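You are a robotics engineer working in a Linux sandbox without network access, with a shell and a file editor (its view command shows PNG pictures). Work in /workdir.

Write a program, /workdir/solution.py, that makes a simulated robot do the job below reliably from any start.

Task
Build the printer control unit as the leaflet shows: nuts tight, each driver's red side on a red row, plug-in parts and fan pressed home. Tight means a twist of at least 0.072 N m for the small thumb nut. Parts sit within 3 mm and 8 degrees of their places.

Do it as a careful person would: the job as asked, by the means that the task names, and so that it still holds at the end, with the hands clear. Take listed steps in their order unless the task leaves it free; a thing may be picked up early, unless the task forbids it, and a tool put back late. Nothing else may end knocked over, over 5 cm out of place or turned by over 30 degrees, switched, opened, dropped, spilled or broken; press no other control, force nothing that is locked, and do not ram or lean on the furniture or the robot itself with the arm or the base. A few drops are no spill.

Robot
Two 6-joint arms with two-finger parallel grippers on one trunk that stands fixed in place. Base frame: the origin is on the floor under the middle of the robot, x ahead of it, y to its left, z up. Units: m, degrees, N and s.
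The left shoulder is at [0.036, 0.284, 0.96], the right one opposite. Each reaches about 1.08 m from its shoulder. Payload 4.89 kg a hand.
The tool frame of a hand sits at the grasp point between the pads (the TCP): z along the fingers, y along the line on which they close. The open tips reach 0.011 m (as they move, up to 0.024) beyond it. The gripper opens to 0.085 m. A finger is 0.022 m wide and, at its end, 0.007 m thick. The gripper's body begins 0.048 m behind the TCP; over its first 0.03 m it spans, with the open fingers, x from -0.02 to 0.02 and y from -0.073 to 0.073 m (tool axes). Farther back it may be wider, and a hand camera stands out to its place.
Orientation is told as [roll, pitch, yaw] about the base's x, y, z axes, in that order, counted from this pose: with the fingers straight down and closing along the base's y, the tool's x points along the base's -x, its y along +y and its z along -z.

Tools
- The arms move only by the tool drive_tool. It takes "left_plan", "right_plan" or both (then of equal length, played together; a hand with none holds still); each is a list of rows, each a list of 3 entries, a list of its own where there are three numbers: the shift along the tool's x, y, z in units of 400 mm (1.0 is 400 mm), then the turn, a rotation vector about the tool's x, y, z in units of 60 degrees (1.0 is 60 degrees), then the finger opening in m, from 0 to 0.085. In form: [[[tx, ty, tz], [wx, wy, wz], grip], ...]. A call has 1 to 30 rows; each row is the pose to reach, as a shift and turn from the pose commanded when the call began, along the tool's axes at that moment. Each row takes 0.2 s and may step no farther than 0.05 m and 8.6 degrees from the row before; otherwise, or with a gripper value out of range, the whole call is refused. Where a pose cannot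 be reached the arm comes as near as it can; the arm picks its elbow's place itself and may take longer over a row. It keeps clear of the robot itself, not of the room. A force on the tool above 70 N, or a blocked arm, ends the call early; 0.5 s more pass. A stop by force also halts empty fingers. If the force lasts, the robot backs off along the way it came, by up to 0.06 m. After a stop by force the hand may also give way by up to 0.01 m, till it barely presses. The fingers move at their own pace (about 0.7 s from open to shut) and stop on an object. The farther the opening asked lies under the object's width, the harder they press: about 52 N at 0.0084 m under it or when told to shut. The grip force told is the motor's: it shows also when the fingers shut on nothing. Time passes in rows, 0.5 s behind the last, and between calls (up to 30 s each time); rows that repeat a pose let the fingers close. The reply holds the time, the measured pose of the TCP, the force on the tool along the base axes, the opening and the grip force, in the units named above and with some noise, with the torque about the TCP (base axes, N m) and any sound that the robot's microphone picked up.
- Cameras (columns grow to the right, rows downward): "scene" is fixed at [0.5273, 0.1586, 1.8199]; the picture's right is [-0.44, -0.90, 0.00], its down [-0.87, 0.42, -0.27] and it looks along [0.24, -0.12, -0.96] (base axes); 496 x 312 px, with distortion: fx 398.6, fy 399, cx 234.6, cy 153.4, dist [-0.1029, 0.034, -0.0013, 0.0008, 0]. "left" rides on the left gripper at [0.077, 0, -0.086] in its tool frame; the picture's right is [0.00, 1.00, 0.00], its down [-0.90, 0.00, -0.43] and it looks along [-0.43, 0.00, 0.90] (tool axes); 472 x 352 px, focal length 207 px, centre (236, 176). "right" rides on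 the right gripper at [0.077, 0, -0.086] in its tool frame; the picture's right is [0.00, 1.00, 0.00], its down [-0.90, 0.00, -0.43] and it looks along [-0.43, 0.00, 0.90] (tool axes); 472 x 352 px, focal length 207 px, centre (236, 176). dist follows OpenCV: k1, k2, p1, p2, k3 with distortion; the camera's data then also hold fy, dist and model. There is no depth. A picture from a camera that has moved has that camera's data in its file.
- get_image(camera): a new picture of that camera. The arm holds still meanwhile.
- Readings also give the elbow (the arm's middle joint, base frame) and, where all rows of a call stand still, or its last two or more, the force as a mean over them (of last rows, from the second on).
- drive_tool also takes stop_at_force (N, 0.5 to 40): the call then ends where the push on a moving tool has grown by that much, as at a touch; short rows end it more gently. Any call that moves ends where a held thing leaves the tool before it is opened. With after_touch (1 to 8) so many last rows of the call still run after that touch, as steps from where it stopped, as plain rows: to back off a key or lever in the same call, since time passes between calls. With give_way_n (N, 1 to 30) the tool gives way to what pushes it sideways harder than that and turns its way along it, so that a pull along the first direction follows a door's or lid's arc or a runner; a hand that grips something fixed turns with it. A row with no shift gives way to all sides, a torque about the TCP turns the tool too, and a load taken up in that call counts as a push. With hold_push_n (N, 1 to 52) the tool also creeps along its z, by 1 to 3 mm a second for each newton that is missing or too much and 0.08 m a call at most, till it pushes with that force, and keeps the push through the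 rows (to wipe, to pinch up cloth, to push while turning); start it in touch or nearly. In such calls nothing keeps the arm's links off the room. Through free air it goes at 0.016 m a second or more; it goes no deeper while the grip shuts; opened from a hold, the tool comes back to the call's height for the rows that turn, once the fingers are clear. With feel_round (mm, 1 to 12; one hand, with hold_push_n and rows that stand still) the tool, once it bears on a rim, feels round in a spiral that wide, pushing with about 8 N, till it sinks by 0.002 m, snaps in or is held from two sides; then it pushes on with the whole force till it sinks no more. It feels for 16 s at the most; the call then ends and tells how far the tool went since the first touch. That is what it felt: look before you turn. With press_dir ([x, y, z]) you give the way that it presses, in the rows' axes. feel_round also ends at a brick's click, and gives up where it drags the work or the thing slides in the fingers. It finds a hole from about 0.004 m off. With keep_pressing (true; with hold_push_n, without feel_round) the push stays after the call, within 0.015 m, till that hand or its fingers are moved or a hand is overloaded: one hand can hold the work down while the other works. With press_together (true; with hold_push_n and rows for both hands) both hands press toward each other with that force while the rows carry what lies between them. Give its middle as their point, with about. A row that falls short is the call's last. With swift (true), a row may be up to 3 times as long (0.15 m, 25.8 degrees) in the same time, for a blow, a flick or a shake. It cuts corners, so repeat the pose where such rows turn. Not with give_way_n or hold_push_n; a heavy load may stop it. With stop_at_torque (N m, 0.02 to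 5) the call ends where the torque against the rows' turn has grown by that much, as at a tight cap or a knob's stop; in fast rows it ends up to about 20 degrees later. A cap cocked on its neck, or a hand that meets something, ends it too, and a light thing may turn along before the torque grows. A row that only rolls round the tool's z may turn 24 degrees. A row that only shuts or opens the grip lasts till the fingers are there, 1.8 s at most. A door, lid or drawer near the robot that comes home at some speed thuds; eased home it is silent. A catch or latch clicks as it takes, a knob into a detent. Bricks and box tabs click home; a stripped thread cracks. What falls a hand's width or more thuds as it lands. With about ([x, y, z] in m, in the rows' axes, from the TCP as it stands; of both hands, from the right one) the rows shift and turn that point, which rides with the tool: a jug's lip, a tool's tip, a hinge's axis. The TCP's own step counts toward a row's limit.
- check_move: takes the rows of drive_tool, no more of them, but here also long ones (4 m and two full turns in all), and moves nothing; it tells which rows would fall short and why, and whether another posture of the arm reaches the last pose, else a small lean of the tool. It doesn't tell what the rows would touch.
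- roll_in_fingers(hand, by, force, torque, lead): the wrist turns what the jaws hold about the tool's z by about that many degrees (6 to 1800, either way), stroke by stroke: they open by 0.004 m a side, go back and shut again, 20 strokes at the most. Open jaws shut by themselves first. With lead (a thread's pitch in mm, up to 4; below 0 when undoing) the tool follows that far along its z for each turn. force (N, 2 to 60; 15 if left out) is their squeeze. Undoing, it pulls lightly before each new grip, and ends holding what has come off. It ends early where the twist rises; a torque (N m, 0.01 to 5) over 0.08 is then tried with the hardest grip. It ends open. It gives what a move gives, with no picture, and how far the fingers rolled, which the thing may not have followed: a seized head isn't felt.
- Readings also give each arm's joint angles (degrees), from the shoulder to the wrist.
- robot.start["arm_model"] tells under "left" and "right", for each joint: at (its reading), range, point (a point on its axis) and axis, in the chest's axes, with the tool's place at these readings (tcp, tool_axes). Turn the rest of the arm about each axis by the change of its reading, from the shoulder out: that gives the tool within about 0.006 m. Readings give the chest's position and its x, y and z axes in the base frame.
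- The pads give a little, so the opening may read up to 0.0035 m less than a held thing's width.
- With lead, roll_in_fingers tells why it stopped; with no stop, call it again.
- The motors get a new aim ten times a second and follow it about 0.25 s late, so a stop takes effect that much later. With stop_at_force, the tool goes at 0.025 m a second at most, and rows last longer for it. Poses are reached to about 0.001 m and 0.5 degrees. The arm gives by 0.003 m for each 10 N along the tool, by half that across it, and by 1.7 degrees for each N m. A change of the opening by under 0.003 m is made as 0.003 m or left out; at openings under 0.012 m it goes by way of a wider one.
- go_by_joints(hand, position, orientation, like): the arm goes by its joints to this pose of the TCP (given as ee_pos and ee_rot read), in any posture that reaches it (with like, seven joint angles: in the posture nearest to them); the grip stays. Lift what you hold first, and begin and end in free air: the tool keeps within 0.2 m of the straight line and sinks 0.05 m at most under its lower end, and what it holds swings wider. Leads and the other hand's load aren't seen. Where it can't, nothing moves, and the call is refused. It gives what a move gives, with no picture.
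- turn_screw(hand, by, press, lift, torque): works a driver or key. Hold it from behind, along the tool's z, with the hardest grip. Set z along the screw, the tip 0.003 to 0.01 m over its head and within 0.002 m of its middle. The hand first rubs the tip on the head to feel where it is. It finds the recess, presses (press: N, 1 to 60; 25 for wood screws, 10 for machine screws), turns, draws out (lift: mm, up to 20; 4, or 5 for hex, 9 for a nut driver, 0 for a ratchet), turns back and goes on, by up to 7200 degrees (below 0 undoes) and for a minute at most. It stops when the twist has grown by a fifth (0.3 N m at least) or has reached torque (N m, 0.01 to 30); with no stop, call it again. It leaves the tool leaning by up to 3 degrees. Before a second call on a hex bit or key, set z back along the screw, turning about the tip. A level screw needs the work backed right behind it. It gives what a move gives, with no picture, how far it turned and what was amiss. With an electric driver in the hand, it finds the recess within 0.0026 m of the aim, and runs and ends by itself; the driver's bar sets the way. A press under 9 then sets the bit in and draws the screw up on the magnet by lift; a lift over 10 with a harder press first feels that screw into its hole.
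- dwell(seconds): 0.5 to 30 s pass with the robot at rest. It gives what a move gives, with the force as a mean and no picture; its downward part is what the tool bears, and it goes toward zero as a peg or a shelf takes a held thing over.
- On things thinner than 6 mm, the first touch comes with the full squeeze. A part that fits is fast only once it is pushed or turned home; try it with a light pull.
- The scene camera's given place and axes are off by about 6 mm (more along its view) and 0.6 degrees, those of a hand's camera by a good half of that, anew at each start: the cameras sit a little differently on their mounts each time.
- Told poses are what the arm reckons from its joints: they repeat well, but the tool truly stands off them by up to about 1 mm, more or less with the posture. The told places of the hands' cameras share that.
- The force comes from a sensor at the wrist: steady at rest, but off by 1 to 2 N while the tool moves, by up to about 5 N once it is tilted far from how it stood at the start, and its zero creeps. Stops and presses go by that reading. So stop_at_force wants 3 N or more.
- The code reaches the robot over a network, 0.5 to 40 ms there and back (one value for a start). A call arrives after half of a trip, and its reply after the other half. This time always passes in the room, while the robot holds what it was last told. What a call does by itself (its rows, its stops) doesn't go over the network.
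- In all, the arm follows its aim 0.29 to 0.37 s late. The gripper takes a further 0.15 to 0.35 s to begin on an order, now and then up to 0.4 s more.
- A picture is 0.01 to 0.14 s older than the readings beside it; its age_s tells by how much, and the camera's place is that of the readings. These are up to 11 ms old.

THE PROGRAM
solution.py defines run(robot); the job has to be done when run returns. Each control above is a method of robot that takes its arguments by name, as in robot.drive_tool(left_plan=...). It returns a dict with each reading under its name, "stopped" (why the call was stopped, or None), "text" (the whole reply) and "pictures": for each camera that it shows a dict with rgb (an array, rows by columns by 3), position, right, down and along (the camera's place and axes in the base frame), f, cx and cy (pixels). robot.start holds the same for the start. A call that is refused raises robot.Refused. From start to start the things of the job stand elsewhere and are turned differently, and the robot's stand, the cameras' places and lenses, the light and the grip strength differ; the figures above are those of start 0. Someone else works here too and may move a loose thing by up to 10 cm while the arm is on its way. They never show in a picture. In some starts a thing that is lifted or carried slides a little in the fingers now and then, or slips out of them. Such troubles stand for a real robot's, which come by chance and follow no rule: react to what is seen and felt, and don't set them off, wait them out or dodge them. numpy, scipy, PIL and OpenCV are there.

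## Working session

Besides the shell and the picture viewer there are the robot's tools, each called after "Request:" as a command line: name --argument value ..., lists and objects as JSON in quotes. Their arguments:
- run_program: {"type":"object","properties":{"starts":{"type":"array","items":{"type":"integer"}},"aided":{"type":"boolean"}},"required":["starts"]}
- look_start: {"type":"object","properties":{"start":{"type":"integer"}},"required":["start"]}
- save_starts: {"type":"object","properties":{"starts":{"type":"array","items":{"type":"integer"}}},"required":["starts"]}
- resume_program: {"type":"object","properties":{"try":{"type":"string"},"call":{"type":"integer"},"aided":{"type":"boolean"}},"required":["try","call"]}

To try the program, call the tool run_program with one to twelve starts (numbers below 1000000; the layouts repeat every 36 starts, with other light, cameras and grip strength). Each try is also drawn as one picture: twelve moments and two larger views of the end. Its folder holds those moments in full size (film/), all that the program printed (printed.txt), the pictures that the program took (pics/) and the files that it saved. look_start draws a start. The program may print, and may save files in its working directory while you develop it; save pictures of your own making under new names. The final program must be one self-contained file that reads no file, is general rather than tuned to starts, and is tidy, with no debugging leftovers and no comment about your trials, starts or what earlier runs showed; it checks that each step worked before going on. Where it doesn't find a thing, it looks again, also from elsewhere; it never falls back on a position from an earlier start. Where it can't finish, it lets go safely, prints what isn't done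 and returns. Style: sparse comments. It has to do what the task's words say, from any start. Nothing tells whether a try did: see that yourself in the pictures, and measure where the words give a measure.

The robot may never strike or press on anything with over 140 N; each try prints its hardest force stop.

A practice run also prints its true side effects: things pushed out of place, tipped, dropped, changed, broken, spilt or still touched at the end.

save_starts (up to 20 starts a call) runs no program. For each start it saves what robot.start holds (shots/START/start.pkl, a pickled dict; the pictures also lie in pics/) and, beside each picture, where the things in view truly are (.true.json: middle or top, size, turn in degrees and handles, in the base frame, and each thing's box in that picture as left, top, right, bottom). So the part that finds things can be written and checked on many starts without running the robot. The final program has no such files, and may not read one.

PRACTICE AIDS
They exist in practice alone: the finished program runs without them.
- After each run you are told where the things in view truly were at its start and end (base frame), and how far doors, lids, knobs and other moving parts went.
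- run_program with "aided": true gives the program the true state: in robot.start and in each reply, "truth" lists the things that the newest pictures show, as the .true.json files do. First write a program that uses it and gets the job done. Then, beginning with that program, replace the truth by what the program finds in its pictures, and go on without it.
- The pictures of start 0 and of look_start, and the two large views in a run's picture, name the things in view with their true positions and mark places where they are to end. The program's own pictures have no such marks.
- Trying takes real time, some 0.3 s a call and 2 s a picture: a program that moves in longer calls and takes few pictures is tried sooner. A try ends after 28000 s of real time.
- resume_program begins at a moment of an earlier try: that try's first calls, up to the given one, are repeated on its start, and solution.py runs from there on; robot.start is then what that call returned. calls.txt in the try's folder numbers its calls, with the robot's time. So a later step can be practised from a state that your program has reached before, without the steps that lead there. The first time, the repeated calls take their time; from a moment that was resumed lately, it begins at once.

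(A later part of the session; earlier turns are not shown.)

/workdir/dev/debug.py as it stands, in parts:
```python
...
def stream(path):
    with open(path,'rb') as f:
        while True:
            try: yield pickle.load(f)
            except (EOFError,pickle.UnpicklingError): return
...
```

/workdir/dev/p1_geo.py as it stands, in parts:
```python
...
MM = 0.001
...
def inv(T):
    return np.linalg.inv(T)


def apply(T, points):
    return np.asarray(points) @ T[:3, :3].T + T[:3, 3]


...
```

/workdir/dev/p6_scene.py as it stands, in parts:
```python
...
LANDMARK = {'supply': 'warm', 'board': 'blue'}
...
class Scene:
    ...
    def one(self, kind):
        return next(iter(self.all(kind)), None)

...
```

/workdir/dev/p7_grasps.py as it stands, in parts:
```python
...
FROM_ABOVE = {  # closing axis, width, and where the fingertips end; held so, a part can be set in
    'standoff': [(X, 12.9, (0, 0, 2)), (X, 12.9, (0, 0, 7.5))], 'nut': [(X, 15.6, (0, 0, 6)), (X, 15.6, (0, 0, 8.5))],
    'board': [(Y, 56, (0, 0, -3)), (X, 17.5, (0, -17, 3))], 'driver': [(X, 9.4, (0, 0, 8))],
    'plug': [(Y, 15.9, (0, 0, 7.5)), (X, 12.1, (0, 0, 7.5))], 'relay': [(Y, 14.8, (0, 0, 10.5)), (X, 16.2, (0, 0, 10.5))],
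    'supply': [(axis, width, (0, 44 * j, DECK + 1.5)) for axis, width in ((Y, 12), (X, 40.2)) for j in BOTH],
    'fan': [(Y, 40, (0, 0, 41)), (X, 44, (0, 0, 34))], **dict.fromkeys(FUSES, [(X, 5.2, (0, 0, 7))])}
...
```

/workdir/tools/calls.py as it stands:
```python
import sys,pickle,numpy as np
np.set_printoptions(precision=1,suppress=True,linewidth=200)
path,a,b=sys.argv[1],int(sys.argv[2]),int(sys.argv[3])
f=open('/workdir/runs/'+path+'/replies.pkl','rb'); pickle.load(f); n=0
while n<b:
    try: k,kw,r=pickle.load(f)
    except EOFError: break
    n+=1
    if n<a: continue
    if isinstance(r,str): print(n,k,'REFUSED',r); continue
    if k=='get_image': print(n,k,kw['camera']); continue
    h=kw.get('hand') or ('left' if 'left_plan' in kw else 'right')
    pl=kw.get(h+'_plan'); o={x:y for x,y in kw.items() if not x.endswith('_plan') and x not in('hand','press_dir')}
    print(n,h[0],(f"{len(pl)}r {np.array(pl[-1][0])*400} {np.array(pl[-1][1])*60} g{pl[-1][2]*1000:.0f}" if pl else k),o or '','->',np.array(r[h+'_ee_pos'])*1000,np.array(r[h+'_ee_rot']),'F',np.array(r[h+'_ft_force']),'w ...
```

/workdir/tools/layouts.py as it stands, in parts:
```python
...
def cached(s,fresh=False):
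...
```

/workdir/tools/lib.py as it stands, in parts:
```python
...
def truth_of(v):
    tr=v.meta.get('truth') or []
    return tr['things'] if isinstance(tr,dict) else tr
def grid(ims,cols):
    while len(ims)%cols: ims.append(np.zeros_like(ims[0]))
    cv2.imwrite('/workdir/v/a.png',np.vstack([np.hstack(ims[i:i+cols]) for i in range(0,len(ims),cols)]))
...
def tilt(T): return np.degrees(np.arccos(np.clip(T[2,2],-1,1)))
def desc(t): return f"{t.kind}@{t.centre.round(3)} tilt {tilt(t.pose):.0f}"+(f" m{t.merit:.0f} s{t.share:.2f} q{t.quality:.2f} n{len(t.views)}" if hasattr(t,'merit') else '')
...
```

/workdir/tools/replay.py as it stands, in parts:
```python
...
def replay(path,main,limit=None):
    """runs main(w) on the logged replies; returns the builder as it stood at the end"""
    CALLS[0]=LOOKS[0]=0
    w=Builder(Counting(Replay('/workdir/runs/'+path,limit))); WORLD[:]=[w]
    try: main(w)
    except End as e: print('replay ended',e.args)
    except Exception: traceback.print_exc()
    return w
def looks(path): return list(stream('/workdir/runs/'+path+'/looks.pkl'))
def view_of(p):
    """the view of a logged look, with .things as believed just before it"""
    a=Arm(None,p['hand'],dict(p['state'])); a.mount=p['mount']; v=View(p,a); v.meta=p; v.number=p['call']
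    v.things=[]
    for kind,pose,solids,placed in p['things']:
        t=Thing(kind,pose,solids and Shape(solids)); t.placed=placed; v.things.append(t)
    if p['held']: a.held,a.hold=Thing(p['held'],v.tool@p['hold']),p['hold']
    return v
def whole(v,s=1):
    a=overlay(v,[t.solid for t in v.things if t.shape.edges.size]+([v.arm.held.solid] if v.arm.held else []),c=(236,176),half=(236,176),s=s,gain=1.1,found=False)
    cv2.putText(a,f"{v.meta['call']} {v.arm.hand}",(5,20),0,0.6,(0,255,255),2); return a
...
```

View /workdir/v/a.png

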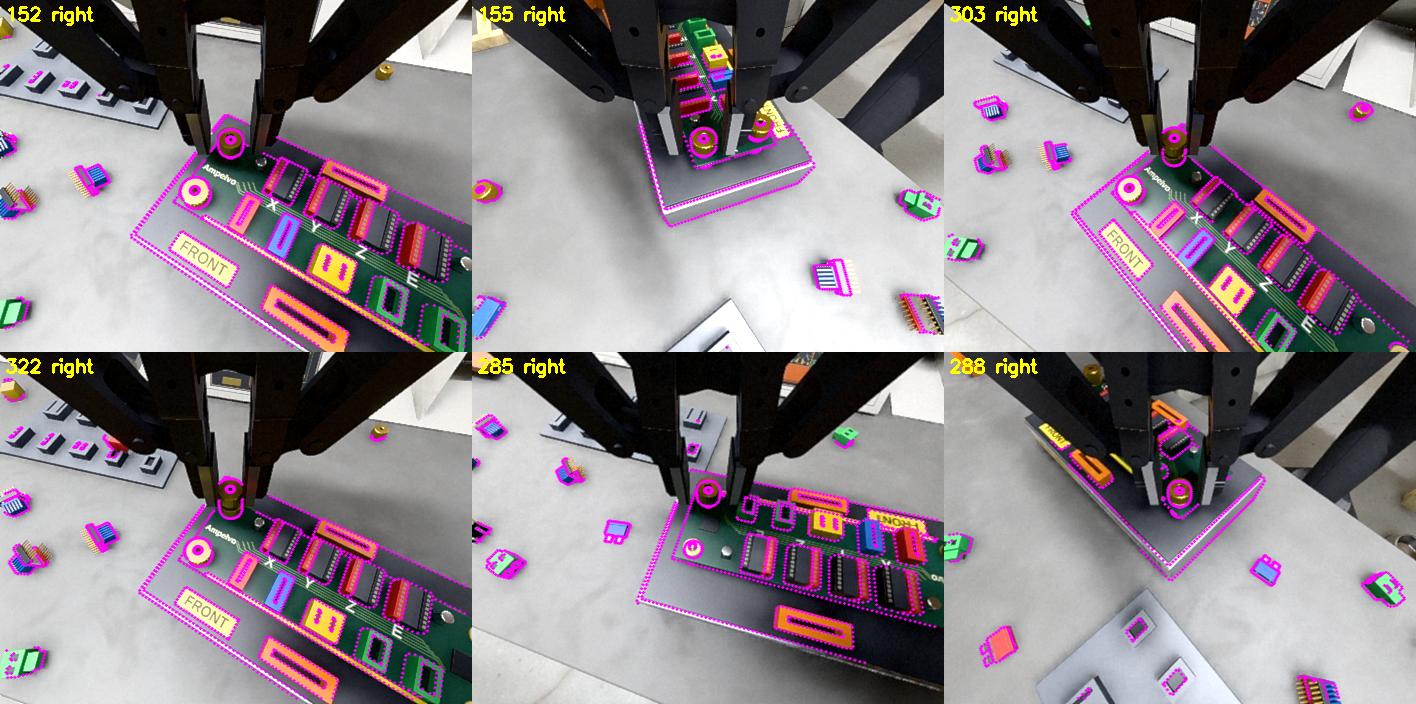

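```bash
cd /workdir && cat > /tmp/a1.py <<'E'
exec(open('/workdir/tools/replay.py').read())
ims=[]
for p in looks('020_start18'):
    if p['call']>716:
        v=view_of(p); tr=[(u['centre'].round(3),u['tilt']) for u in truth_of(v) if 'red' in u['name']]
        print(p['call'],p['hand'],[desc(t) for t in v.things if t.kind in('red fuse','other')],tr)
        if p['call'] in (726,728,738,742,805,818,829,845): ims.append(whole(v))
        elif 0: pass
grid(ims,3)
E
python3 /tmp/a1.py | cut -c1-200 | head -60
```

```text
Traceback (most recent call last):
  File "/tmp/a1.py", line 5, in <module>
    v=view_of(p); tr=[(u['centre'].round(3),u['tilt']) for u in truth_of(v) if 'red' in u['name']]
                       ^^^^^^^^^^^^^^^^^
AttributeError: 'list' object has no attribute 'round'. Did you mean: 'count'?
```

```bash
cd /workdir && sed -i "s/u\['centre'\].round(3)/np.round(u['centre'],3)/" /tmp/a1.py && python3 /tmp/a1.py | cut -c1-200 | head -60
```

```text
718 left ['other@[0.91  0.531 0.744] tilt 0', 'other@[0.813 0.509 0.744] tilt 0', 'other@[0.812 0.6   0.744] tilt 0', 'red fuse@[0.846 0.156 0.749] tilt 5', 'other@[ 0.893 -0.346  0.744] tilt 0'] [(ar
727 left ['other@[0.91  0.531 0.744] tilt 0', 'other@[0.813 0.509 0.744] tilt 0', 'other@[0.812 0.6   0.744] tilt 0', 'other@[ 0.893 -0.346  0.744] tilt 0'] [(array([0.814, 0.087, 0.748]), 8)]
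731 right ['other@[0.91  0.531 0.744] tilt 0', 'other@[0.813 0.509 0.744] tilt 0', 'other@[0.812 0.6   0.744] tilt 0', 'other@[ 0.893 -0.346  0.744] tilt 0'] [(array([0.814, 0.087, 0.748]), 8)]
735 left ['other@[0.91  0.531 0.744] tilt 0', 'other@[0.813 0.509 0.744] tilt 0', 'other@[0.812 0.6   0.744] tilt 0', 'other@[ 0.893 -0.346  0.744] tilt 0'] [(array([0.814, 0.087, 0.748]), 8)]
738 left ['other@[0.91  0.531 0.744] tilt 0', 'other@[0.813 0.509 0.744] tilt 0', 'other@[0.812 0.6   0.744] tilt 0', 'other@[ 0.893 -0.346  0.744] tilt 0', 'red fuse@[0.808 0.093 0.737] tilt 9'] [(ar
740 left ['other@[0.91  0.531 0.744] tilt 0', 'other@[0.813 0.509 0.744] tilt 0', 'other@[0.812 0.6   0.744] tilt 0', 'other@[ 0.893 -0.346  0.744] tilt 0'] [(array([0.814, 0.087, 0.748]), 8)]
742 left ['other@[0.91  0.531 0.744] tilt 0', 'other@[0.813 0.509 0.744] tilt 0', 'other@[0.812 0.6   0.744] tilt 0', 'other@[ 0.893 -0.346  0.744] tilt 0'] [(array([0.814, 0.087, 0.748]), 8)]
745 right ['other@[0.91  0.531 0.744] tilt 0', 'other@[0.813 0.509 0.744] tilt 0', 'other@[0.812 0.6   0.744] tilt 0', 'other@[ 0.893 -0.346  0.744] tilt 0', 'red fuse@[0.82  0.087 0.74 ] tilt 15'] [(
748 left ['other@[0.91  0.531 0.744] tilt 0', 'other@[0.813 0.509 0.744] tilt 0', 'other@[0.812 0.6   0.744] tilt 0', 'other@[ 0.893 -0.346  0.744] tilt 0', 'red fuse@[0.815 0.086 0.749] tilt 12'] [(a
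750 left ['other@[0.91  0.531 0.744] tilt 0', 'other@[0.813 0.509 0.744] tilt 0', 'other@[0.812 0.6   0.744] tilt 0', 'other@[ 0.893 -0.346  0.744] tilt 0', 'red fuse@[0.815 0.086 0.749] tilt 12'] [(a
752 left ['other@[0.91  0.531 0.744] tilt 0', 'other@[0.813 0.509 0.744] tilt 0', 'other@[0.812 0.6   0.744] tilt 0', 'other@[ 0.893 -0.346  0.744] tilt 0', 'red fuse@[0.815 0.086 0.749] tilt 12'] [(a
754 left ['other@[0.91  0.531 0.744] tilt 0', 'other@[0.813 0.509 0.744] tilt 0', 'other@[0.812 0.6   0.744] tilt 0', 'other@[ 0.893 -0.346  0.744] tilt 0', 'red fuse@[0.815 0.086 0.749] tilt 12'] [(a
756 left ['other@[0.91  0.531 0.744] tilt 0', 'other@[0.813 0.509 0.744] tilt 0', 'other@[0.812 0.6   0.744] tilt 0', 'other@[ 0.893 -0.346  0.744] tilt 0', 'red fuse@[0.815 0.086 0.749] tilt 12'] [(a
758 left ['other@[0.91  0.531 0.744] tilt 0', 'other@[0.813 0.509 0.744] tilt 0', 'other@[0.812 0.6   0.744] tilt 0', 'other@[ 0.893 -0.346  0.744] tilt 0'] [(array([0.814, 0.087, 0.748]), 8)]
760 left ['other@[0.91  0.531 0.744] tilt 0', 'other@[0.813 0.509 0.744] tilt 0', 'other@[0.812 0.6   0.744] tilt 0', 'other@[ 0.893 -0.346  0.744] tilt 0', 'red fuse@[0.821 0.087 0.739] tilt 8'] [(ar
762 left ['other@[0.91  0.531 0.744] tilt 0', 'other@[0.813 0.509 0.744] tilt 0', 'other@[0.812 0.6   0.744] tilt 0', 'other@[ 0.893 -0.346  0.744] tilt 0', 'red fuse@[0.821 0.087 0.739] tilt 8'] [(ar
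764 left ['other@[0.91  0.531 0.744] tilt 0', 'other@[0.813 0.509 0.744] tilt 0', 'other@[0.812 0.6   0.744] tilt 0', 'other@[ 0.893 -0.346  0.744] tilt 0', 'red fuse@[0.821 0.087 0.739] tilt 8'] [(ar
766 left ['other@[0.91  0.531 0.744] tilt 0', 'other@[0.813 0.509 0.744] tilt 0', 'other@[0.812 0.6   0.744] tilt 0', 'other@[ 0.893 -0.346  0.744] tilt 0', 'red fuse@[0.821 0.087 0.739] tilt 8'] [(ar
768 left ['other@[0.91  0.531 0.744] tilt 0', 'other@[0.813 0.509 0.744] tilt 0', 'other@[0.812 0.6   0.744] tilt 0', 'other@[ 0.893 -0.346  0.744] tilt 0', 'red fuse@[0.821 0.087 0.739] tilt 8'] [(ar
770 left ['other@[0.91  0.531 0.744] tilt 0', 'other@[0.813 0.509 0.744] tilt 0', 'other@[0.812 0.6   0.744] tilt 0', 'other@[ 0.893 -0.346  0.744] tilt 0'] [(array([0.814, 0.087, 0.748]), 8)]
772 left ['other@[0.91  0.531 0.744] tilt 0', 'other@[0.813 0.509 0.744] tilt 0', 'other@[0.812 0.6   0.744] tilt 0', 'other@[ 0.893 -0.346  0.744] tilt 0'] [(array([0.814, 0.087, 0.748]), 8)]
775 left ['other@[0.91  0.531 0.744] tilt 0', 'other@[0.813 0.509 0.744] tilt 0', 'other@[0.812 0.6   0.744] tilt 0', 'other@[ 0.893 -0.346  0.744] tilt 0', 'red fuse@[0.819 0.087 0.741] tilt 16'] [(a
777 left ['other@[0.91  0.531 0.744] tilt 0', 'other@[0.813 0.509 0.744] tilt 0', 'other@[0.812 0.6   0.744] tilt 0', 'other@[ 0.893 -0.346  0.744] tilt 0', 'red fuse@[0.819 0.087 0.741] tilt 16'] [(a
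779 left ['other@[0.91  0.531 0.744] tilt 0', 'other@[0.813 0.509 0.744] tilt 0', 'other@[0.812 0.6   0.744] tilt 0', 'other@[ 0.893 -0.346  0.744] tilt 0', 'red fuse@[0.819 0.087 0.741] tilt 16'] [(a
781 left ['other@[0.91  0.531 0.744] tilt 0', 'other@[0.813 0.509 0.744] tilt 0', 'other@[0.812 0.6   0.744] tilt 0', 'other@[ 0.893 -0.346  0.744] tilt 0', 'red fuse@[0.819 0.087 0.741] tilt 16'] [(a
783 left ['other@[0.91  0.531 0.744] tilt 0', 'other@[0.813 0.509 0.744] tilt 0', 'other@[0.812 0.6   0.744] tilt 0', 'other@[ 0.893 -0.346  0.744] tilt 0', 'red fuse@[0.815 0.086 0.749] tilt 8'] [(ar
785 left ['other@[0.91  0.531 0.744] tilt 0', 'other@[0.813 0.509 0.744] tilt 0', 'other@[0.812 0.6   0.744] tilt 0', 'other@[ 0.893 -0.346  0.744] tilt 0', 'red fuse@[0.815 0.086 0.749] tilt 8'] [(ar
787 left ['other@[0.91  0.531 0.744] tilt 0', 'other@[0.813 0.509 0.744] tilt 0', 'other@[0.812 0.6   0.744] tilt 0', 'other@[ 0.893 -0.346  0.744] tilt 0'] [(array([0.814, 0.087, 0.748]), 8)]
789 left ['other@[0.91  0.531 0.744] tilt 0', 'other@[0.813 0.509 0.744] tilt 0', 'other@[0.812 0.6   0.744] tilt 0', 'other@[ 0.893 -0.346  0.744] tilt 0'] [(array([0.814, 0.087, 0.748]), 8)]
791 left ['other@[0.91  0.531 0.744] tilt 0', 'other@[0.813 0.509 0.744] tilt 0', 'other@[0.812 0.6   0.744] tilt 0', 'other@[ 0.893 -0.346  0.744] tilt 0', 'red fuse@[0.816 0.087 0.747] tilt 16'] [(a
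793 left ['other@[0.91  0.531 0.744] tilt 0', 'other@[0.813 0.509 0.744] tilt 0', 'other@[0.812 0.6   0.744] tilt 0', 'other@[ 0.893 -0.346  0.744] tilt 0', 'red fuse@[0.816 0.087 0.747] tilt 16'] [(a
795 left ['other@[0.91  0.531 0.744] tilt 0', 'other@[0.813 0.509 0.744] tilt 0', 'other@[0.812 0.6   0.744] tilt 0', 'other@[ 0.893 -0.346  0.744] tilt 0', 'red fuse@[0.816 0.087 0.747] tilt 16'] [(a
797 left ['other@[0.91  0.531 0.744] tilt 0', 'other@[0.813 0.509 0.744] tilt 0', 'other@[0.812 0.6   0.744] tilt 0', 'other@[ 0.893 -0.346  0.744] tilt 0', 'red fuse@[0.816 0.087 0.747] tilt 16'] [(a
799 left ['other@[0.91  0.531 0.744] tilt 0', 'other@[0.813 0.509 0.744] tilt 0', 'other@[0.812 0.6   0.744] tilt 0', 'other@[ 0.893 -0.346  0.744] tilt 0', 'red fuse@[0.816 0.087 0.747] tilt 16'] [(a
801 left ['other@[0.91  0.531 0.744] tilt 0', 'other@[0.813 0.509 0.744] tilt 0', 'other@[0.812 0.6   0.744] tilt 0', 'other@[ 0.893 -0.346  0.744] tilt 0'] [(array([0.814, 0.087, 0.748]), 8)]
803 left ['other@[0.91  0.531 0.744] tilt 0', 'other@[0.813 0.509 0.744] tilt 0', 'other@[0.812 0.6   0.744] tilt 0', 'other@[ 0.893 -0.346  0.744] tilt 0', 'red fuse@[0.822 0.09  0.732] tilt 88'] [(a
805 left ['other@[0.91  0.531 0.744] tilt 0', 'other@[0.813 0.509 0.744] tilt 0', 'other@[0.812 0.6   0.744] tilt 0', 'other@[ 0.893 -0.346  0.744] tilt 0', 'red fuse@[0.822 0.09  0.732] tilt 88'] [(a
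818 left ['other@[0.91  0.531 0.744] tilt 0', 'other@[0.813 0.509 0.744] tilt 0', 'other@[0.812 0.6   0.744] tilt 0', 'other@[ 0.893 -0.346  0.744] tilt 0', 'red fuse@[0.762 0.116 0.751] tilt 87'] [(a
826 left ['other@[0.91  0.531 0.744] tilt 0', 'other@[0.813 0.509 0.744] tilt 0', 'other@[0.812 0.6   0.744] tilt 0', 'other@[ 0.893 -0.346  0.744] tilt 0', 'red fuse@[0.769 0.129 0.732] tilt 87'] [(a
829 right ['other@[0.91  0.531 0.744] tilt 0', 'other@[0.813 0.509 0.744] tilt 0', 'other@[0.812 0.6   0.744] tilt 0', 'other@[ 0.893 -0.346  0.744] tilt 0', 'red fuse@[0.765 0.127 0.732] tilt 87'] [(
837 right ['other@[0.91  0.531 0.744] tilt 0', 'other@[0.813 0.509 0.744] tilt 0', 'other@[0.812 0.6   0.744] tilt 0', 'other@[ 0.893 -0.346  0.744] tilt 0', 'red fuse@[0.754 0.093 0.732] tilt 86'] [(
840 left ['other@[0.91  0.531 0.744] tilt 0', 'other@[0.813 0.509 0.744] tilt 0', 'other@[0.812 0.6   0.744] tilt 0', 'other@[ 0.893 -0.346  0.744] tilt 0', 'red fuse@[0.753 0.097 0.732] tilt 86'] [(a
842 left ['other@[0.91  0.531 0.744] tilt 0', 'other@[0.813 0.509 0.744] tilt 0', 'other@[0.812 0.6   0.744] tilt 0', 'other@[ 0.893 -0.346  0.744] tilt 0', 'other@[0.776 0.134 0.744] tilt 0'] [(array
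845 right ['other@[0.91  0.531 0.744] tilt 0', 'other@[0.813 0.509 0.744] tilt 0', 'other@[0.812 0.6   0.744] tilt 0', 'other@[ 0.893 -0.346  0.744] tilt 0', 'red fuse@[0.774 0.139 0.732] tilt 88'] [(
```

```bash
cd /workdir && cat > /tmp/a1.py <<'E'
exec(open('/workdir/tools/replay.py').read())
ims=[]
for p in looks('020_start18'):
    if p['call'] in (718,738,748,756,805,818,826,829,845): ims.append(whole(view_of(p)))
grid(ims,3)
E
python3 /tmp/a1.py; grep -n "caddy" -A6 dev/p3_models.py | head -40
```

```text
86:def caddy_solids():
87-    yield box('case', 0, 0, 186, 88, 0, 5, trust=0)
88-    for x in (-66, -22, 22, 66):
89-        yield box('case', x, 26, 21.5, 26.5, 5, 12, trust=0)
90-        yield from (mark('hole', x + 6.35 * i, 26, 2.6, 19.5, 12) for i in BOTH)
91-    for x, sx, sy in ((-80, 13, 26), (-40, 13, 26), (0, 20.5, 20), (40, 15.5, 21), (80, 15.5, 21)):
92-        yield box('case', x, -26, sx, sy, 5, 12, trust=0)
--
99:    'supply': supply_solids(), 'board': board_solids(), 'caddy': caddy_solids(), 'fan': fan_solids(),
100-    'driver': driver_solids(), 'relay': relay_solids(), 'plug': plug_solids(),
101-    'rest': [box('table', 0, 0, 122, 50, -12, 0, trust=0)], 'red fuse': fuse_solids('red'), 'blue fuse': fuse_solids('blue'),
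102-    'standoff': [rod('white', 0, 0, 12.9, 0, 12)] + [mark('hole', 0, 0, 4.8, 4.8, z, sides=28) for z in (0.08, 12)],
103-    'large nut': [rod('brass', 0, 0, 23, 4, 12), rod('brass', 0, 0, 14, 0, 4), mark('hole', 0, 0, 6, 6, 12, sides=28)],
104-    'nut': [rod('brass', 0, 0, 15.5, 4.3, 12), rod('brass', 0, 0, 10, 0, 4.3)]
105-    + [mark('hole', 0, 0, 4.6, 4.6, z, sides=28) for z in (0.08, 12)]}.items()}
--
115:ROUND, FUSES, FIXTURES = ('standoff', 'nut', 'large nut'), ('red fuse', 'blue fuse'), ('supply', 'caddy', 'rest', 'other')
116-STANDING = ROUND + ('board', 'fan')
117-
118-CAMERA = frame([0.077, 0, -0.0863], axes(unit(np.array([-0.903, 0, -0.43])), unit(np.array([-0.43, 0, 0.903]))))
119-
120-
121-def fingertip(opening):
```

View /workdir/v/a.png

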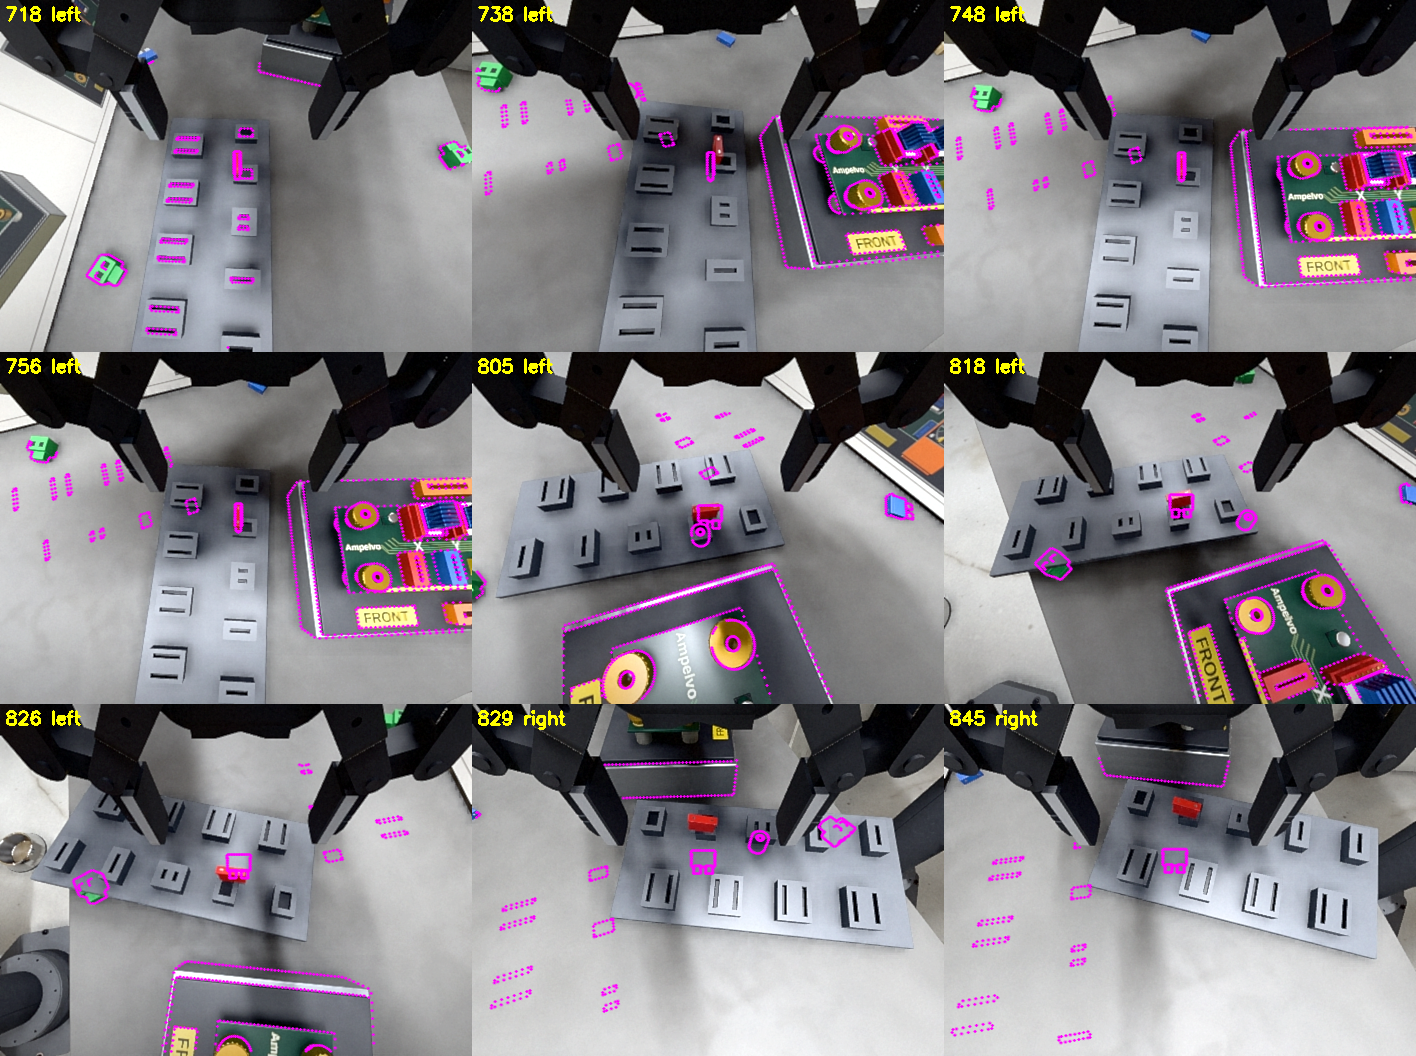

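```bash
cd /workdir && cat > /tmp/a2.py <<'E'
exec(open('/workdir/tools/layouts.py').read())
for s in range(36):
    w=cached(s); c=w.scene.one('caddy'); out=[]
    if not c: print(s,'NO CADDY'); continue
    for t in w.scene.things:
        if t.kind in FROM_ABOVE and t.kind not in LANDMARK:
            l=apply(inv(c.pose),t.centre)/MM
            if abs(l[0])<97 and abs(l[1])<48:
                u=[u for u in w.truth if NAMES.get(u['name'])==t.kind and np.linalg.norm((t.centre-u['centre'])[:2])<0.012]
                out.append(f"{t.kind}{l.round().astype(int)} t{tilt(t.pose):.0f}"+(f"/{u[0]['tilt']}" if u else ''))
    if out: print(s,out)
E
python3 /tmp/a2.py; sed -n 1,100p dev/p3_models.py
```

```text
0 ['red fuse[84 -7  7] t87/87']
3 ['plug[-86   8  11] t91']
4 ['relay[43 39 12] t90/90']
8 ['driver[ 91 -42   8] t106/104']
9 ['blue fuse[-93   8   7] t88/87', 'red fuse[ 1 20  7] t88/87']
12 ['blue fuse[47 -1  6] t79/87']
17 ['blue fuse[-43  38   6] t86/87']
18 ['red fuse[ 43 -19  17] t6/0']
22 ['plug[-45  43  11] t105/90']
28 ['plug[43 15 14] t96/90']
29 ['driver[38 -5 10] t106/104']
30 ['relay[32  2 12] t91']
33 ['red fuse[31 -1  7] t87/87']
# ---------------------------------------------------------------- the things of the job (mm)

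BOTH = (-1, 1)
STUDS = [(79 * i, 19 * j) for i in BOTH for j in BOTH]
DECK, BLOCK_TOP, STUD_TOP, STANDOFF_TOP, PCB_TOP, SOCKET_TOP = 36, 44, 56, 12, 1.6, 9.7
SOCKETS = {
    'driver': [(x, 14.5) for x in (-39, -13, 13, 39)], 'red fuse': [(-50, -15)], 'blue fuse': [(-27, -15)],
    'plug': [(27, -17), (51, -17)], 'relay': [(0, -17)]}


def mark(colour, x, y, sx, sy, z, trust=1.0, sides=4):
    return box(colour, x, y, sx, sy, z - 0.1, z + 0.02, trust=trust, sides=sides)


def supply_solids():
    yield box('case', 0, 0, 215, 115, 0, 31, trust=0.15)
    yield box('deck', 0, 0, 207.5, 109, 31, DECK, trust=0.3)
    yield mark('gold', -60, -45, 40.4, 12.4, DECK)
    for j in BOTH:
        yield box('orange', 0, 44 * j, 40.2, 12, DECK, BLOCK_TOP)
        yield mark('hole', 0, 44 * j, 30.3, 3.2, BLOCK_TOP, 0.3)
    for x, y in STUDS:
        yield rod('steel', x, y, 3.6, DECK, STUD_TOP)


def board_solids():
    top = SOCKET_TOP
    yield box('pcb', 0, 0, 180, 56, 0, PCB_TOP, trust=0.5)
    yield mark('yellow', 0, -26.85, 140.8, 2.5, PCB_TOP)
    for x, y in STUDS:
        yield mark('gold', x, y, 11.5, 11.5, PCB_TOP, sides=28)
    for x, y in SOCKETS['driver']:
        yield box('red', x - 6.35, y, 4.7, 22.5, PCB_TOP, top)
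        yield box('black', x + 2.35, y, 12.6, 22.5, PCB_TOP, top - 0.05, trust=0.5)
    for colour in ('red', 'blue'):
        x, y = SOCKETS[colour + ' fuse'][0]
        yield box(colour, x, y, 9.3, 20.9, PCB_TOP, top)
        yield mark('hole', x, y, 1.55, 14.6, top)
    x, y = SOCKETS['relay'][0]
    yield box('yellow', x, y, 17.5, 15, PCB_TOP, top)
    for i in BOTH:
        yield mark('hole', x + 4 * i, y, 1.5, 6.6, top)
    for x, y in SOCKETS['plug']:
        yield box('green', x, y, 11.3, 15.5, PCB_TOP, top)
        yield mark('hole', x, y, 6.5, 11.1, top)


def driver_solids():
    yield box('blue', 0, 0, 9.4, 14.2, 4.6, 16)
    yield box('pale', 0, 0, 10.2, 20.3, 2.5, 4.5, trust=0.3)
    for i, colour in zip(BOTH, ('red', 'black')):
        yield box(colour, 6.35 * i, 0, 2.55, 20.5, 0, 4.6)
        yield box('pins', 6.35 * i, 0, 0.64, 18.4, -6, 0, trust=0)


def fuse_solids(colour):
    yield box(colour, 0, 0, 3.9, 18.3, 0, 10.2, 0.2)
    yield box(colour, 0, 0, 5.2, 19.2, 10.2, 12.5, 0.2)
    for j in BOTH:
        yield box('steel', 0, 4.65 * j, 0.7, 5.3, -6.3, 0, trust=0.5)


def relay_solids():
    yield box('yellow', 0, 0, 16.2, 14.8, 2, 20.2, 0.3)
    yield box('black', 0, 0, 16.1, 14.6, 0, 2)
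    for i in BOTH:
        yield box('steel', 4 * i, 0, 0.8, 6, -7, 0, trust=0.2)


def plug_solids():
    yield box('green', 0, 0, 12.1, 15.9, 0, 13.9, 0.2)
    yield box('green', 0, 0, 5.8, 10.8, -7.1, 0)
    for j in BOTH:
        yield box('dull', 0, 3.8 * j, 12.2, 3.9, 2.9, 7.8, trust=0.6)
        yield mark('pale', 0, 3.75 * j, 5.7, 5.7, 13.9, 0.5, 28)


def fan_solids():
    yield box('orange', 0, 0, 44, 93.8, 35.9, 40.1)
    yield box('black', 0, 0, 40, 40, 40.1, 50, trust=0.5)
    for j in BOTH:
        yield box('orange', 0, 44.15 * j, 44, 5.5, 0, 35.9)
        yield box('orange', 0, 44 * j, 30, 2.7, -6.9, 0)


def caddy_solids():
    yield box('case', 0, 0, 186, 88, 0, 5, trust=0)
    for x in (-66, -22, 22, 66):
        yield box('case', x, 26, 21.5, 26.5, 5, 12, trust=0)
        yield from (mark('hole', x + 6.35 * i, 26, 2.6, 19.5, 12) for i in BOTH)
    for x, sx, sy in ((-80, 13, 26), (-40, 13, 26), (0, 20.5, 20), (40, 15.5, 21), (80, 15.5, 21)):
        yield box('case', x, -26, sx, sy, 5, 12, trust=0)
    yield from (mark('hole', x, -26, 2.6, 15.5, 12) for x in (-80, -40))
    yield from (mark('hole', x, -26, 2.6, 7.5, 12) for x in (-4, 4))
    yield from (mark('hole', x, -26, 8, 12, 12) for x in (40, 80))


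SHAPES = {kind: Shape(solids) for kind, solids in {
    'supply': supply_solids(), 'board': board_solids(), 'caddy': caddy_solids(), 'fan': fan_solids(),
    'driver': driver_solids(), 'relay': relay_solids(), 'plug': plug_solids(),
```

```bash
cd /workdir && python3 tools/calls.py 020_start23 612 623 | cut -c1-190; echo; python3 tools/calls.py 020_start18 580 586 | cut -c1-190;python3 tools/calls.py 020_start18 621 626 | cut -c1-190; python3 tools/calls.py 020_start18 662 665 | cut -c1-190; python3 tools/calls.py 020_start18 703 708 | cut -c1-190; python3 - <<'E'
exec(open('/workdir/tools/replay.py').read())
R=list(stream('/workdir/runs/020_start23/replies.pkl'))
print(R[616][2]['text'][-900:]); print({k:v for k,v in R[616][2].items() if not k.startswith(('left','right','chest','text','pict','truth'))})
E
```

```text
612 r 7r [-0.2 -0.8 10.9] [-0.3  0.4  0.4] g0 {'stop_at_force': 5} -> [ 736.3 -192.6  826.6] [-0.3  0.1  2.1] F [-0.7 -0.5  0.1] w9.2 t 1776.4 stopped in row 5 (right h 
613 r 2r [ 0. -0. -4.] [-0. -0.  0.] g0  -> [ 736.  -193.6  830.3] [-0.3  0.1  2.1] F [-0.6 -0.9 -0.2] w9.2 t 1777.5  
614 r 1r [0.3 2.5 0.7] [ 0.  -0.1 -0.1] g0  -> [ 736.  -191.2  829.2] [-0.3  0.1  2.1] F [ 0.3 -0.7  0. ] w9.2 t 1778.4  
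615 r 7r [ 0.4  0.1 10.1] [ 0.  -0.1 -0.1] g0 {'stop_at_force': 5} -> [ 735.5 -191.1  825.8] [-0.3  0.1  2.1] F [ 0.  -0.7 -0.1] w9.2 t 1780.1 stopped in row 6 (right h 
616 r 9r [-0.  0.  0.] [-0. -0.  0.] g0 {'hold_push_n': 50} -> [ 734.  -191.   820.7] [-0.4 -0.3  2.2] F [-17.7  -6.   50.6] w9.2 t 1782.6  
617 r 4r [ -0.1  -0.2 -24.8] [0. 0. 0.] g0  -> [ 734.3 -191.   820.8] [-0.5  0.2  2.2] F [-2.3 -2.2 -1. ] w9.2 t 1784.1  
618 get_image right
619 r 1r [-0.  0.  0.] [-0.  0.  0.] g15  -> [ 735.5 -190.5  822. ] [-0.5  0.2  2.2] F [-0.1 -1.1 -0.2] w14.8 t 1786.0  
620 r 2r [ -0.   0. -12.] [-0.  0.  0.] g15  -> [ 735.4 -190.5  833.7] [-0.5  0.2  2.2] F [ 0.7 -1.5 -0.2] w14.8 t 1787.0  
621 r 1r [ 0.  -0.1 -6. ] [-0.  0.  0.] g15  -> [ 735.6 -190.6  840. ] [-0.5  0.1  2.2] F [ 0.3 -0.4  0.1] w14.8 t 1787.9  
622 r 5r [ 1.2 -0.1  0.3] [-0.5 -0.1 -0. ] g0  -> [ 734.1 -191.   839.8] [ 0.  -0.1  2.2] F [ 0.3 -0.6 -0.5] w0.0 t 1789.6  
623 r 7r [-0.3  0.3 16.1] [-0.   0.1 -0. ] g0 {'stop_at_force': 4} -> [ 734.3 -191.   832. ] [ 0.  -0.1  2.2] F [-0.2  0.   0.7] w0.0 t 1791.2 stopped in row 5 (right h 

580 r 7r [-0.4 -0.3 10.1] [0.  0.  0.1] g0 {'stop_at_force': 5} -> [766.3 -19.  826.3] [  0.1   0.  -16.6] F [0.5 0.1 0.9] w9.1 t 1799.1 stopped in row 5 (right h 
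581 r 3r [-0. -0.  0.] [ 0. -0. -0.] g0 {'hold_push_n': 25, 'feel_round': 2} -> [766.2 -21.  820.1] [  0.2  -0.3 -16.6] F [1.3 0.4 2.3] w9.1 t 1805.3 stopped in row 3 (right h 
582 r 1r [-0.  0.  0.] [-0.  0.  0.] g15  -> [766.1 -21.  820.1] [  0.2  -0.3 -16.6] F [0.5 0.6 0.7] w14.7 t 1806.6  
583 r 2r [ -0.  -0. -12.] [-0.  0.  0.] g15  -> [766.1 -20.9 831.4] [  0.2  -0.3 -16.6] F [ 0.4 -0.3  0.1] w14.7 t 1807.7  
584 r 2r [-0.  0. -9.] [-0.  0.  0.] g15  -> [765.9 -20.6 841. ] [  0.2  -0.3 -16.6] F [ 0.5  0.  -0.3] w14.7 t 1808.8  
585 r 5r [-1.1  0.1  0.6] [0.2 0.3 0. ] g0  -> [767.3 -21.1 839.6] [  0.2  -0.3 -16.6] F [0.3 0.5 0.3] w0.0 t 1810.5  
586 r 7r [ 0.5  0.1 15.2] [0.2 0.3 0. ] g0 {'stop_at_force': 4} -> [767.5 -21.1 827.7] [ -0.2   0.  -16.6] F [0.3 0.2 1.3] w0.0 t 1812.5 stopped in row 7 (right h 
621 r 7r [-0.4  0.3 10.5] [ 0.2  0.2 -0.1] g0 {'stop_at_force': 5} -> [759.7 -46.4 827.3] [ -0.3  -0.1 -16.7] F [ 0.8 -0.4  1. ] w9.1 t 1886.3 stopped in row 5 (right h 
622 r 3r [0. 0. 0.] [-0. -0. -0.] g0 {'hold_push_n': 25, 'feel_round': 2} -> [760.4 -46.6 826.2] [  0.    0.4 -17.6] F [-0.8  3.2  7.9] w9.1 t 1903.6  
623 r 1r [ 0.  -0.  -3.4] [ 0. -0.  0.] g0  -> [760.3 -46.6 826.2] [  0.1   0.2 -17.1] F [-0.3  4.6  2. ] w9.1 t 1904.5  
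624 r 9r [0. 0. 0.] [-0. -0. -0.] g0 {'hold_push_n': 50} -> [761.  -46.7 816.1] [  0.2  -0.1 -16.9] F [-10.5   0.8  47.6] w9.1 t 1907.0  
625 r 3r [ -0.    0.1 -23.3] [-0.  0.  0.] g0  -> [761.1 -46.7 816.1] [  0.1   0.  -16.9] F [-1.3  4.5  3.8] w9.1 t 1908.3  
626 r 1r [ 0. -0.  0.] [ 0.  0. -0.] g15  -> [761.  -46.6 816.1] [  0.1   0.  -16.9] F [0.1 0.4 0.5] w16.0 t 1910.0  
662 l 7r [-0.5  0.2 10.4] [ 0.2 -0.   0.1] g0 {'stop_at_force': 5} -> [751.8 -70.8 824.6] [ -0.6   1.1 -17.2] F [ 0.1 -0.2  0.3] w9.1 t 1973.8 stopped in row 5 (left ha 
663 l 9r [ 0. -0.  0.] [0. 0. 0.] g0 {'hold_push_n': 50} -> [752.5 -70.9 817.4] [ -0.6   0.  -17.1] F [-8.5  9.7 48.7] w9.1 t 1976.2  
664 l 3r [  0.   -0.2 -23.8] [-0. -0. -0.] g0  -> [752.6 -70.9 817.5] [ -0.6   0.2 -17.1] F [0.4 1.8 5.9] w9.1 t 1977.5  
665 l 1r [0. 0. 0.] [0. 0. 0.] g15  -> [752.6 -70.9 817.4] [ -0.6   0.2 -17.1] F [-0.7 -0.6  0.1] w14.7 t 1979.7  
703 r 7r [-0.2 -0.3 10.9] [ 0.1  0.1 -0.1] g0 {'stop_at_force': 5} -> [745.  -95.8 825.4] [ -0.2   0.8 -16.6] F [0.8 0.2 0.5] w9.1 t 2051.6 stopped in row 5 (right h 
704 r 3r [0. 0. 0.] [ 0. -0. -0.] g0 {'hold_push_n': 25, 'feel_round': 2} -> [745.1 -95.3 824.3] [ -0.7   1.3 -17.2] F [-7.3 -1.8  9.5] w9.1 t 2068.9  
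705 r 1r [ 0.1 -0.1 -4.2] [ 0. -0. -0.] g0  -> [745.1 -95.5 824.3] [ -0.5   1.3 -16.8] F [-3.2 -0.4  1.2] w9.1 t 2069.8  
706 r 9r [-0.  0.  0.] [ 0.  0. -0.] g0 {'hold_push_n': 50} -> [745.5 -95.9 816.3] [ -0.3   0.7 -16.6] F [-15.   -7.3  48.3] w9.1 t 2072.3  
707 r 3r [  0.3  -0.1 -23.6] [-0. -0.  0.] g0  -> [745.6 -96.  816.3] [ -0.3   0.8 -16.6] F [-2.2 -2.1  1.7] w9.1 t 2073.6  
708 r 1r [0. 0. 0.] [-0.  0.  0.] g15  -> [746.  -95.9 816.1] [ -0.4   0.8 -16.6] F [-0.8 -2.3  0.3] w15.7 t 2074.9  
time_s: 1782.6
left_ee_pos: [0.5993, 0.4412, 0.9299]
left_ee_rot: [0.0, 0.1, -0.4]
left_ft_force: [-0.3, 0.0, 0.1]
left_mean force: [-0.26, -0.11, 0.05]
left_wrist_torque: [0.04, -0.07, 0.0]
left_grip_width: 0.0319
left_grasp_force: 0.0
left_joint angles: [-16.5, 12.3, 0.0, 109.1, 121.2, 90.1, -16.9]
left_elbow: [0.1489, 0.4389, 1.375]
right_ee_pos: [0.734, -0.191, 0.8207]
right_ee_rot: [-0.4, -0.3, 2.2]
right_ft_force: [-17.7, -6.0, 50.6]
right_mean force: [-12.62, -4.35, 37.01]
right_wrist_torque: [0.03, 0.29, 0.02]
right_grip_width: 0.0092
right_grasp_force: 50.3
right_joint angles: [8.0, 40.6, 0.0, 83.8, 124.6, 90.4, 5.8]
right_elbow: [0.3331, -0.374, 1.2832]
right joints allow a turn about the tool's z of: [170.0, -180.0]
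chest position: [-0.0013, 0.0002, 0.9597]
chest axes: [[1.0, 0.0, 0.0017], [0.0, 1.0, -0.0002], [-0.0017, 0.0002, 1.0]]
{'stopped': None, 'time_s': 1782.6}
```

```bash
cd /workdir && cat > /tmp/a3.py <<'E'
exec(open('/workdir/tools/replay.py').read())
import re,os
out=[]
for r in sorted(glob.glob('/workdir/runs/0[12]*')):
    if not os.path.exists(r+'/replies.pkl') or not os.path.exists(r+'/notes.txt'): continue
    N=open(r+'/notes.txt').read()
    if 'descent' not in N: continue
    R=[None]+[(k,kw,{a:b for a,b in x.items() if a not in('pictures','truth')} if isinstance(x,dict) else x) for k,kw,x in itertools.islice(stream(r+'/replies.pkl'),1,None)]
    for m in re.finditer(r'\[(\d+)\] descent (\w+ ?f?u?s?e?).*\n\[(\d+)\] grip',N):
        a,kind,b=int(m[1]),m[2].split()[0],int(m[3])
        if kind in('supply',) or b+1>=len(R): continue
        h='left' if 'left_plan' in R[a][1] else 'right'
        if 'stop_at_force' not in R[b+1][1]: continue
        f=lambda i,k:np.array(R[i][2][h+k])
        out.append((f(b+1,'_ft_force')[2]-f(a-1,'_ft_force')[2],np.linalg.norm(f(b+1,'_wrist_torque')-f(a-1,'_wrist_torque')),kind,r[-11:],b))
out.sort(); print(len(out)); 
for o in out[:22]: print('%.1f %.2f'%o[:2],*o[2:])
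s=np.array([o[:2] for o in out if o[2] not in('board','fan')]); print(s.mean(0),s.std(0),np.sort(s[:,1])[-8:])
E
python3 /tmp/a3.py
```

```text
182
-2.1 0.05 fan /016_start7 33
-2.1 0.10 fan 017_start11 85
-1.9 0.12 nut 020_start23 547
-1.7 0.13 red 020_start18 722
-1.7 0.14 fan /016_start3 36
-1.7 0.08 nut 020_start18 530
-1.6 0.08 fan /017_start3 46
-1.5 0.04 nut 020_start18 107
-1.5 0.09 nut 020_start18 251
-1.5 0.13 standoff /016_start3 123
-1.4 0.03 board /017_start2 147
-1.4 0.05 red 020_start18 810
-1.4 0.07 standoff /020_start1 86
-1.4 0.13 board /017_start3 160
-1.3 0.05 board /016_start2 182
-1.3 0.09 standoff /017_start7 58
-1.3 0.09 nut /017_start2 32
-1.3 0.10 nut 020_start18 138
-1.3 0.10 nut 020_start18 319
-1.3 0.11 driver /017_start2 295
-1.2 0.08 board /016_start7 197
-1.2 0.04 nut 020_start18 342
[-0.6479  0.086 ] [0.4562 0.0435] [0.1703 0.1715 0.1792 0.1855 0.1879 0.209  0.2135 0.228 ]
```

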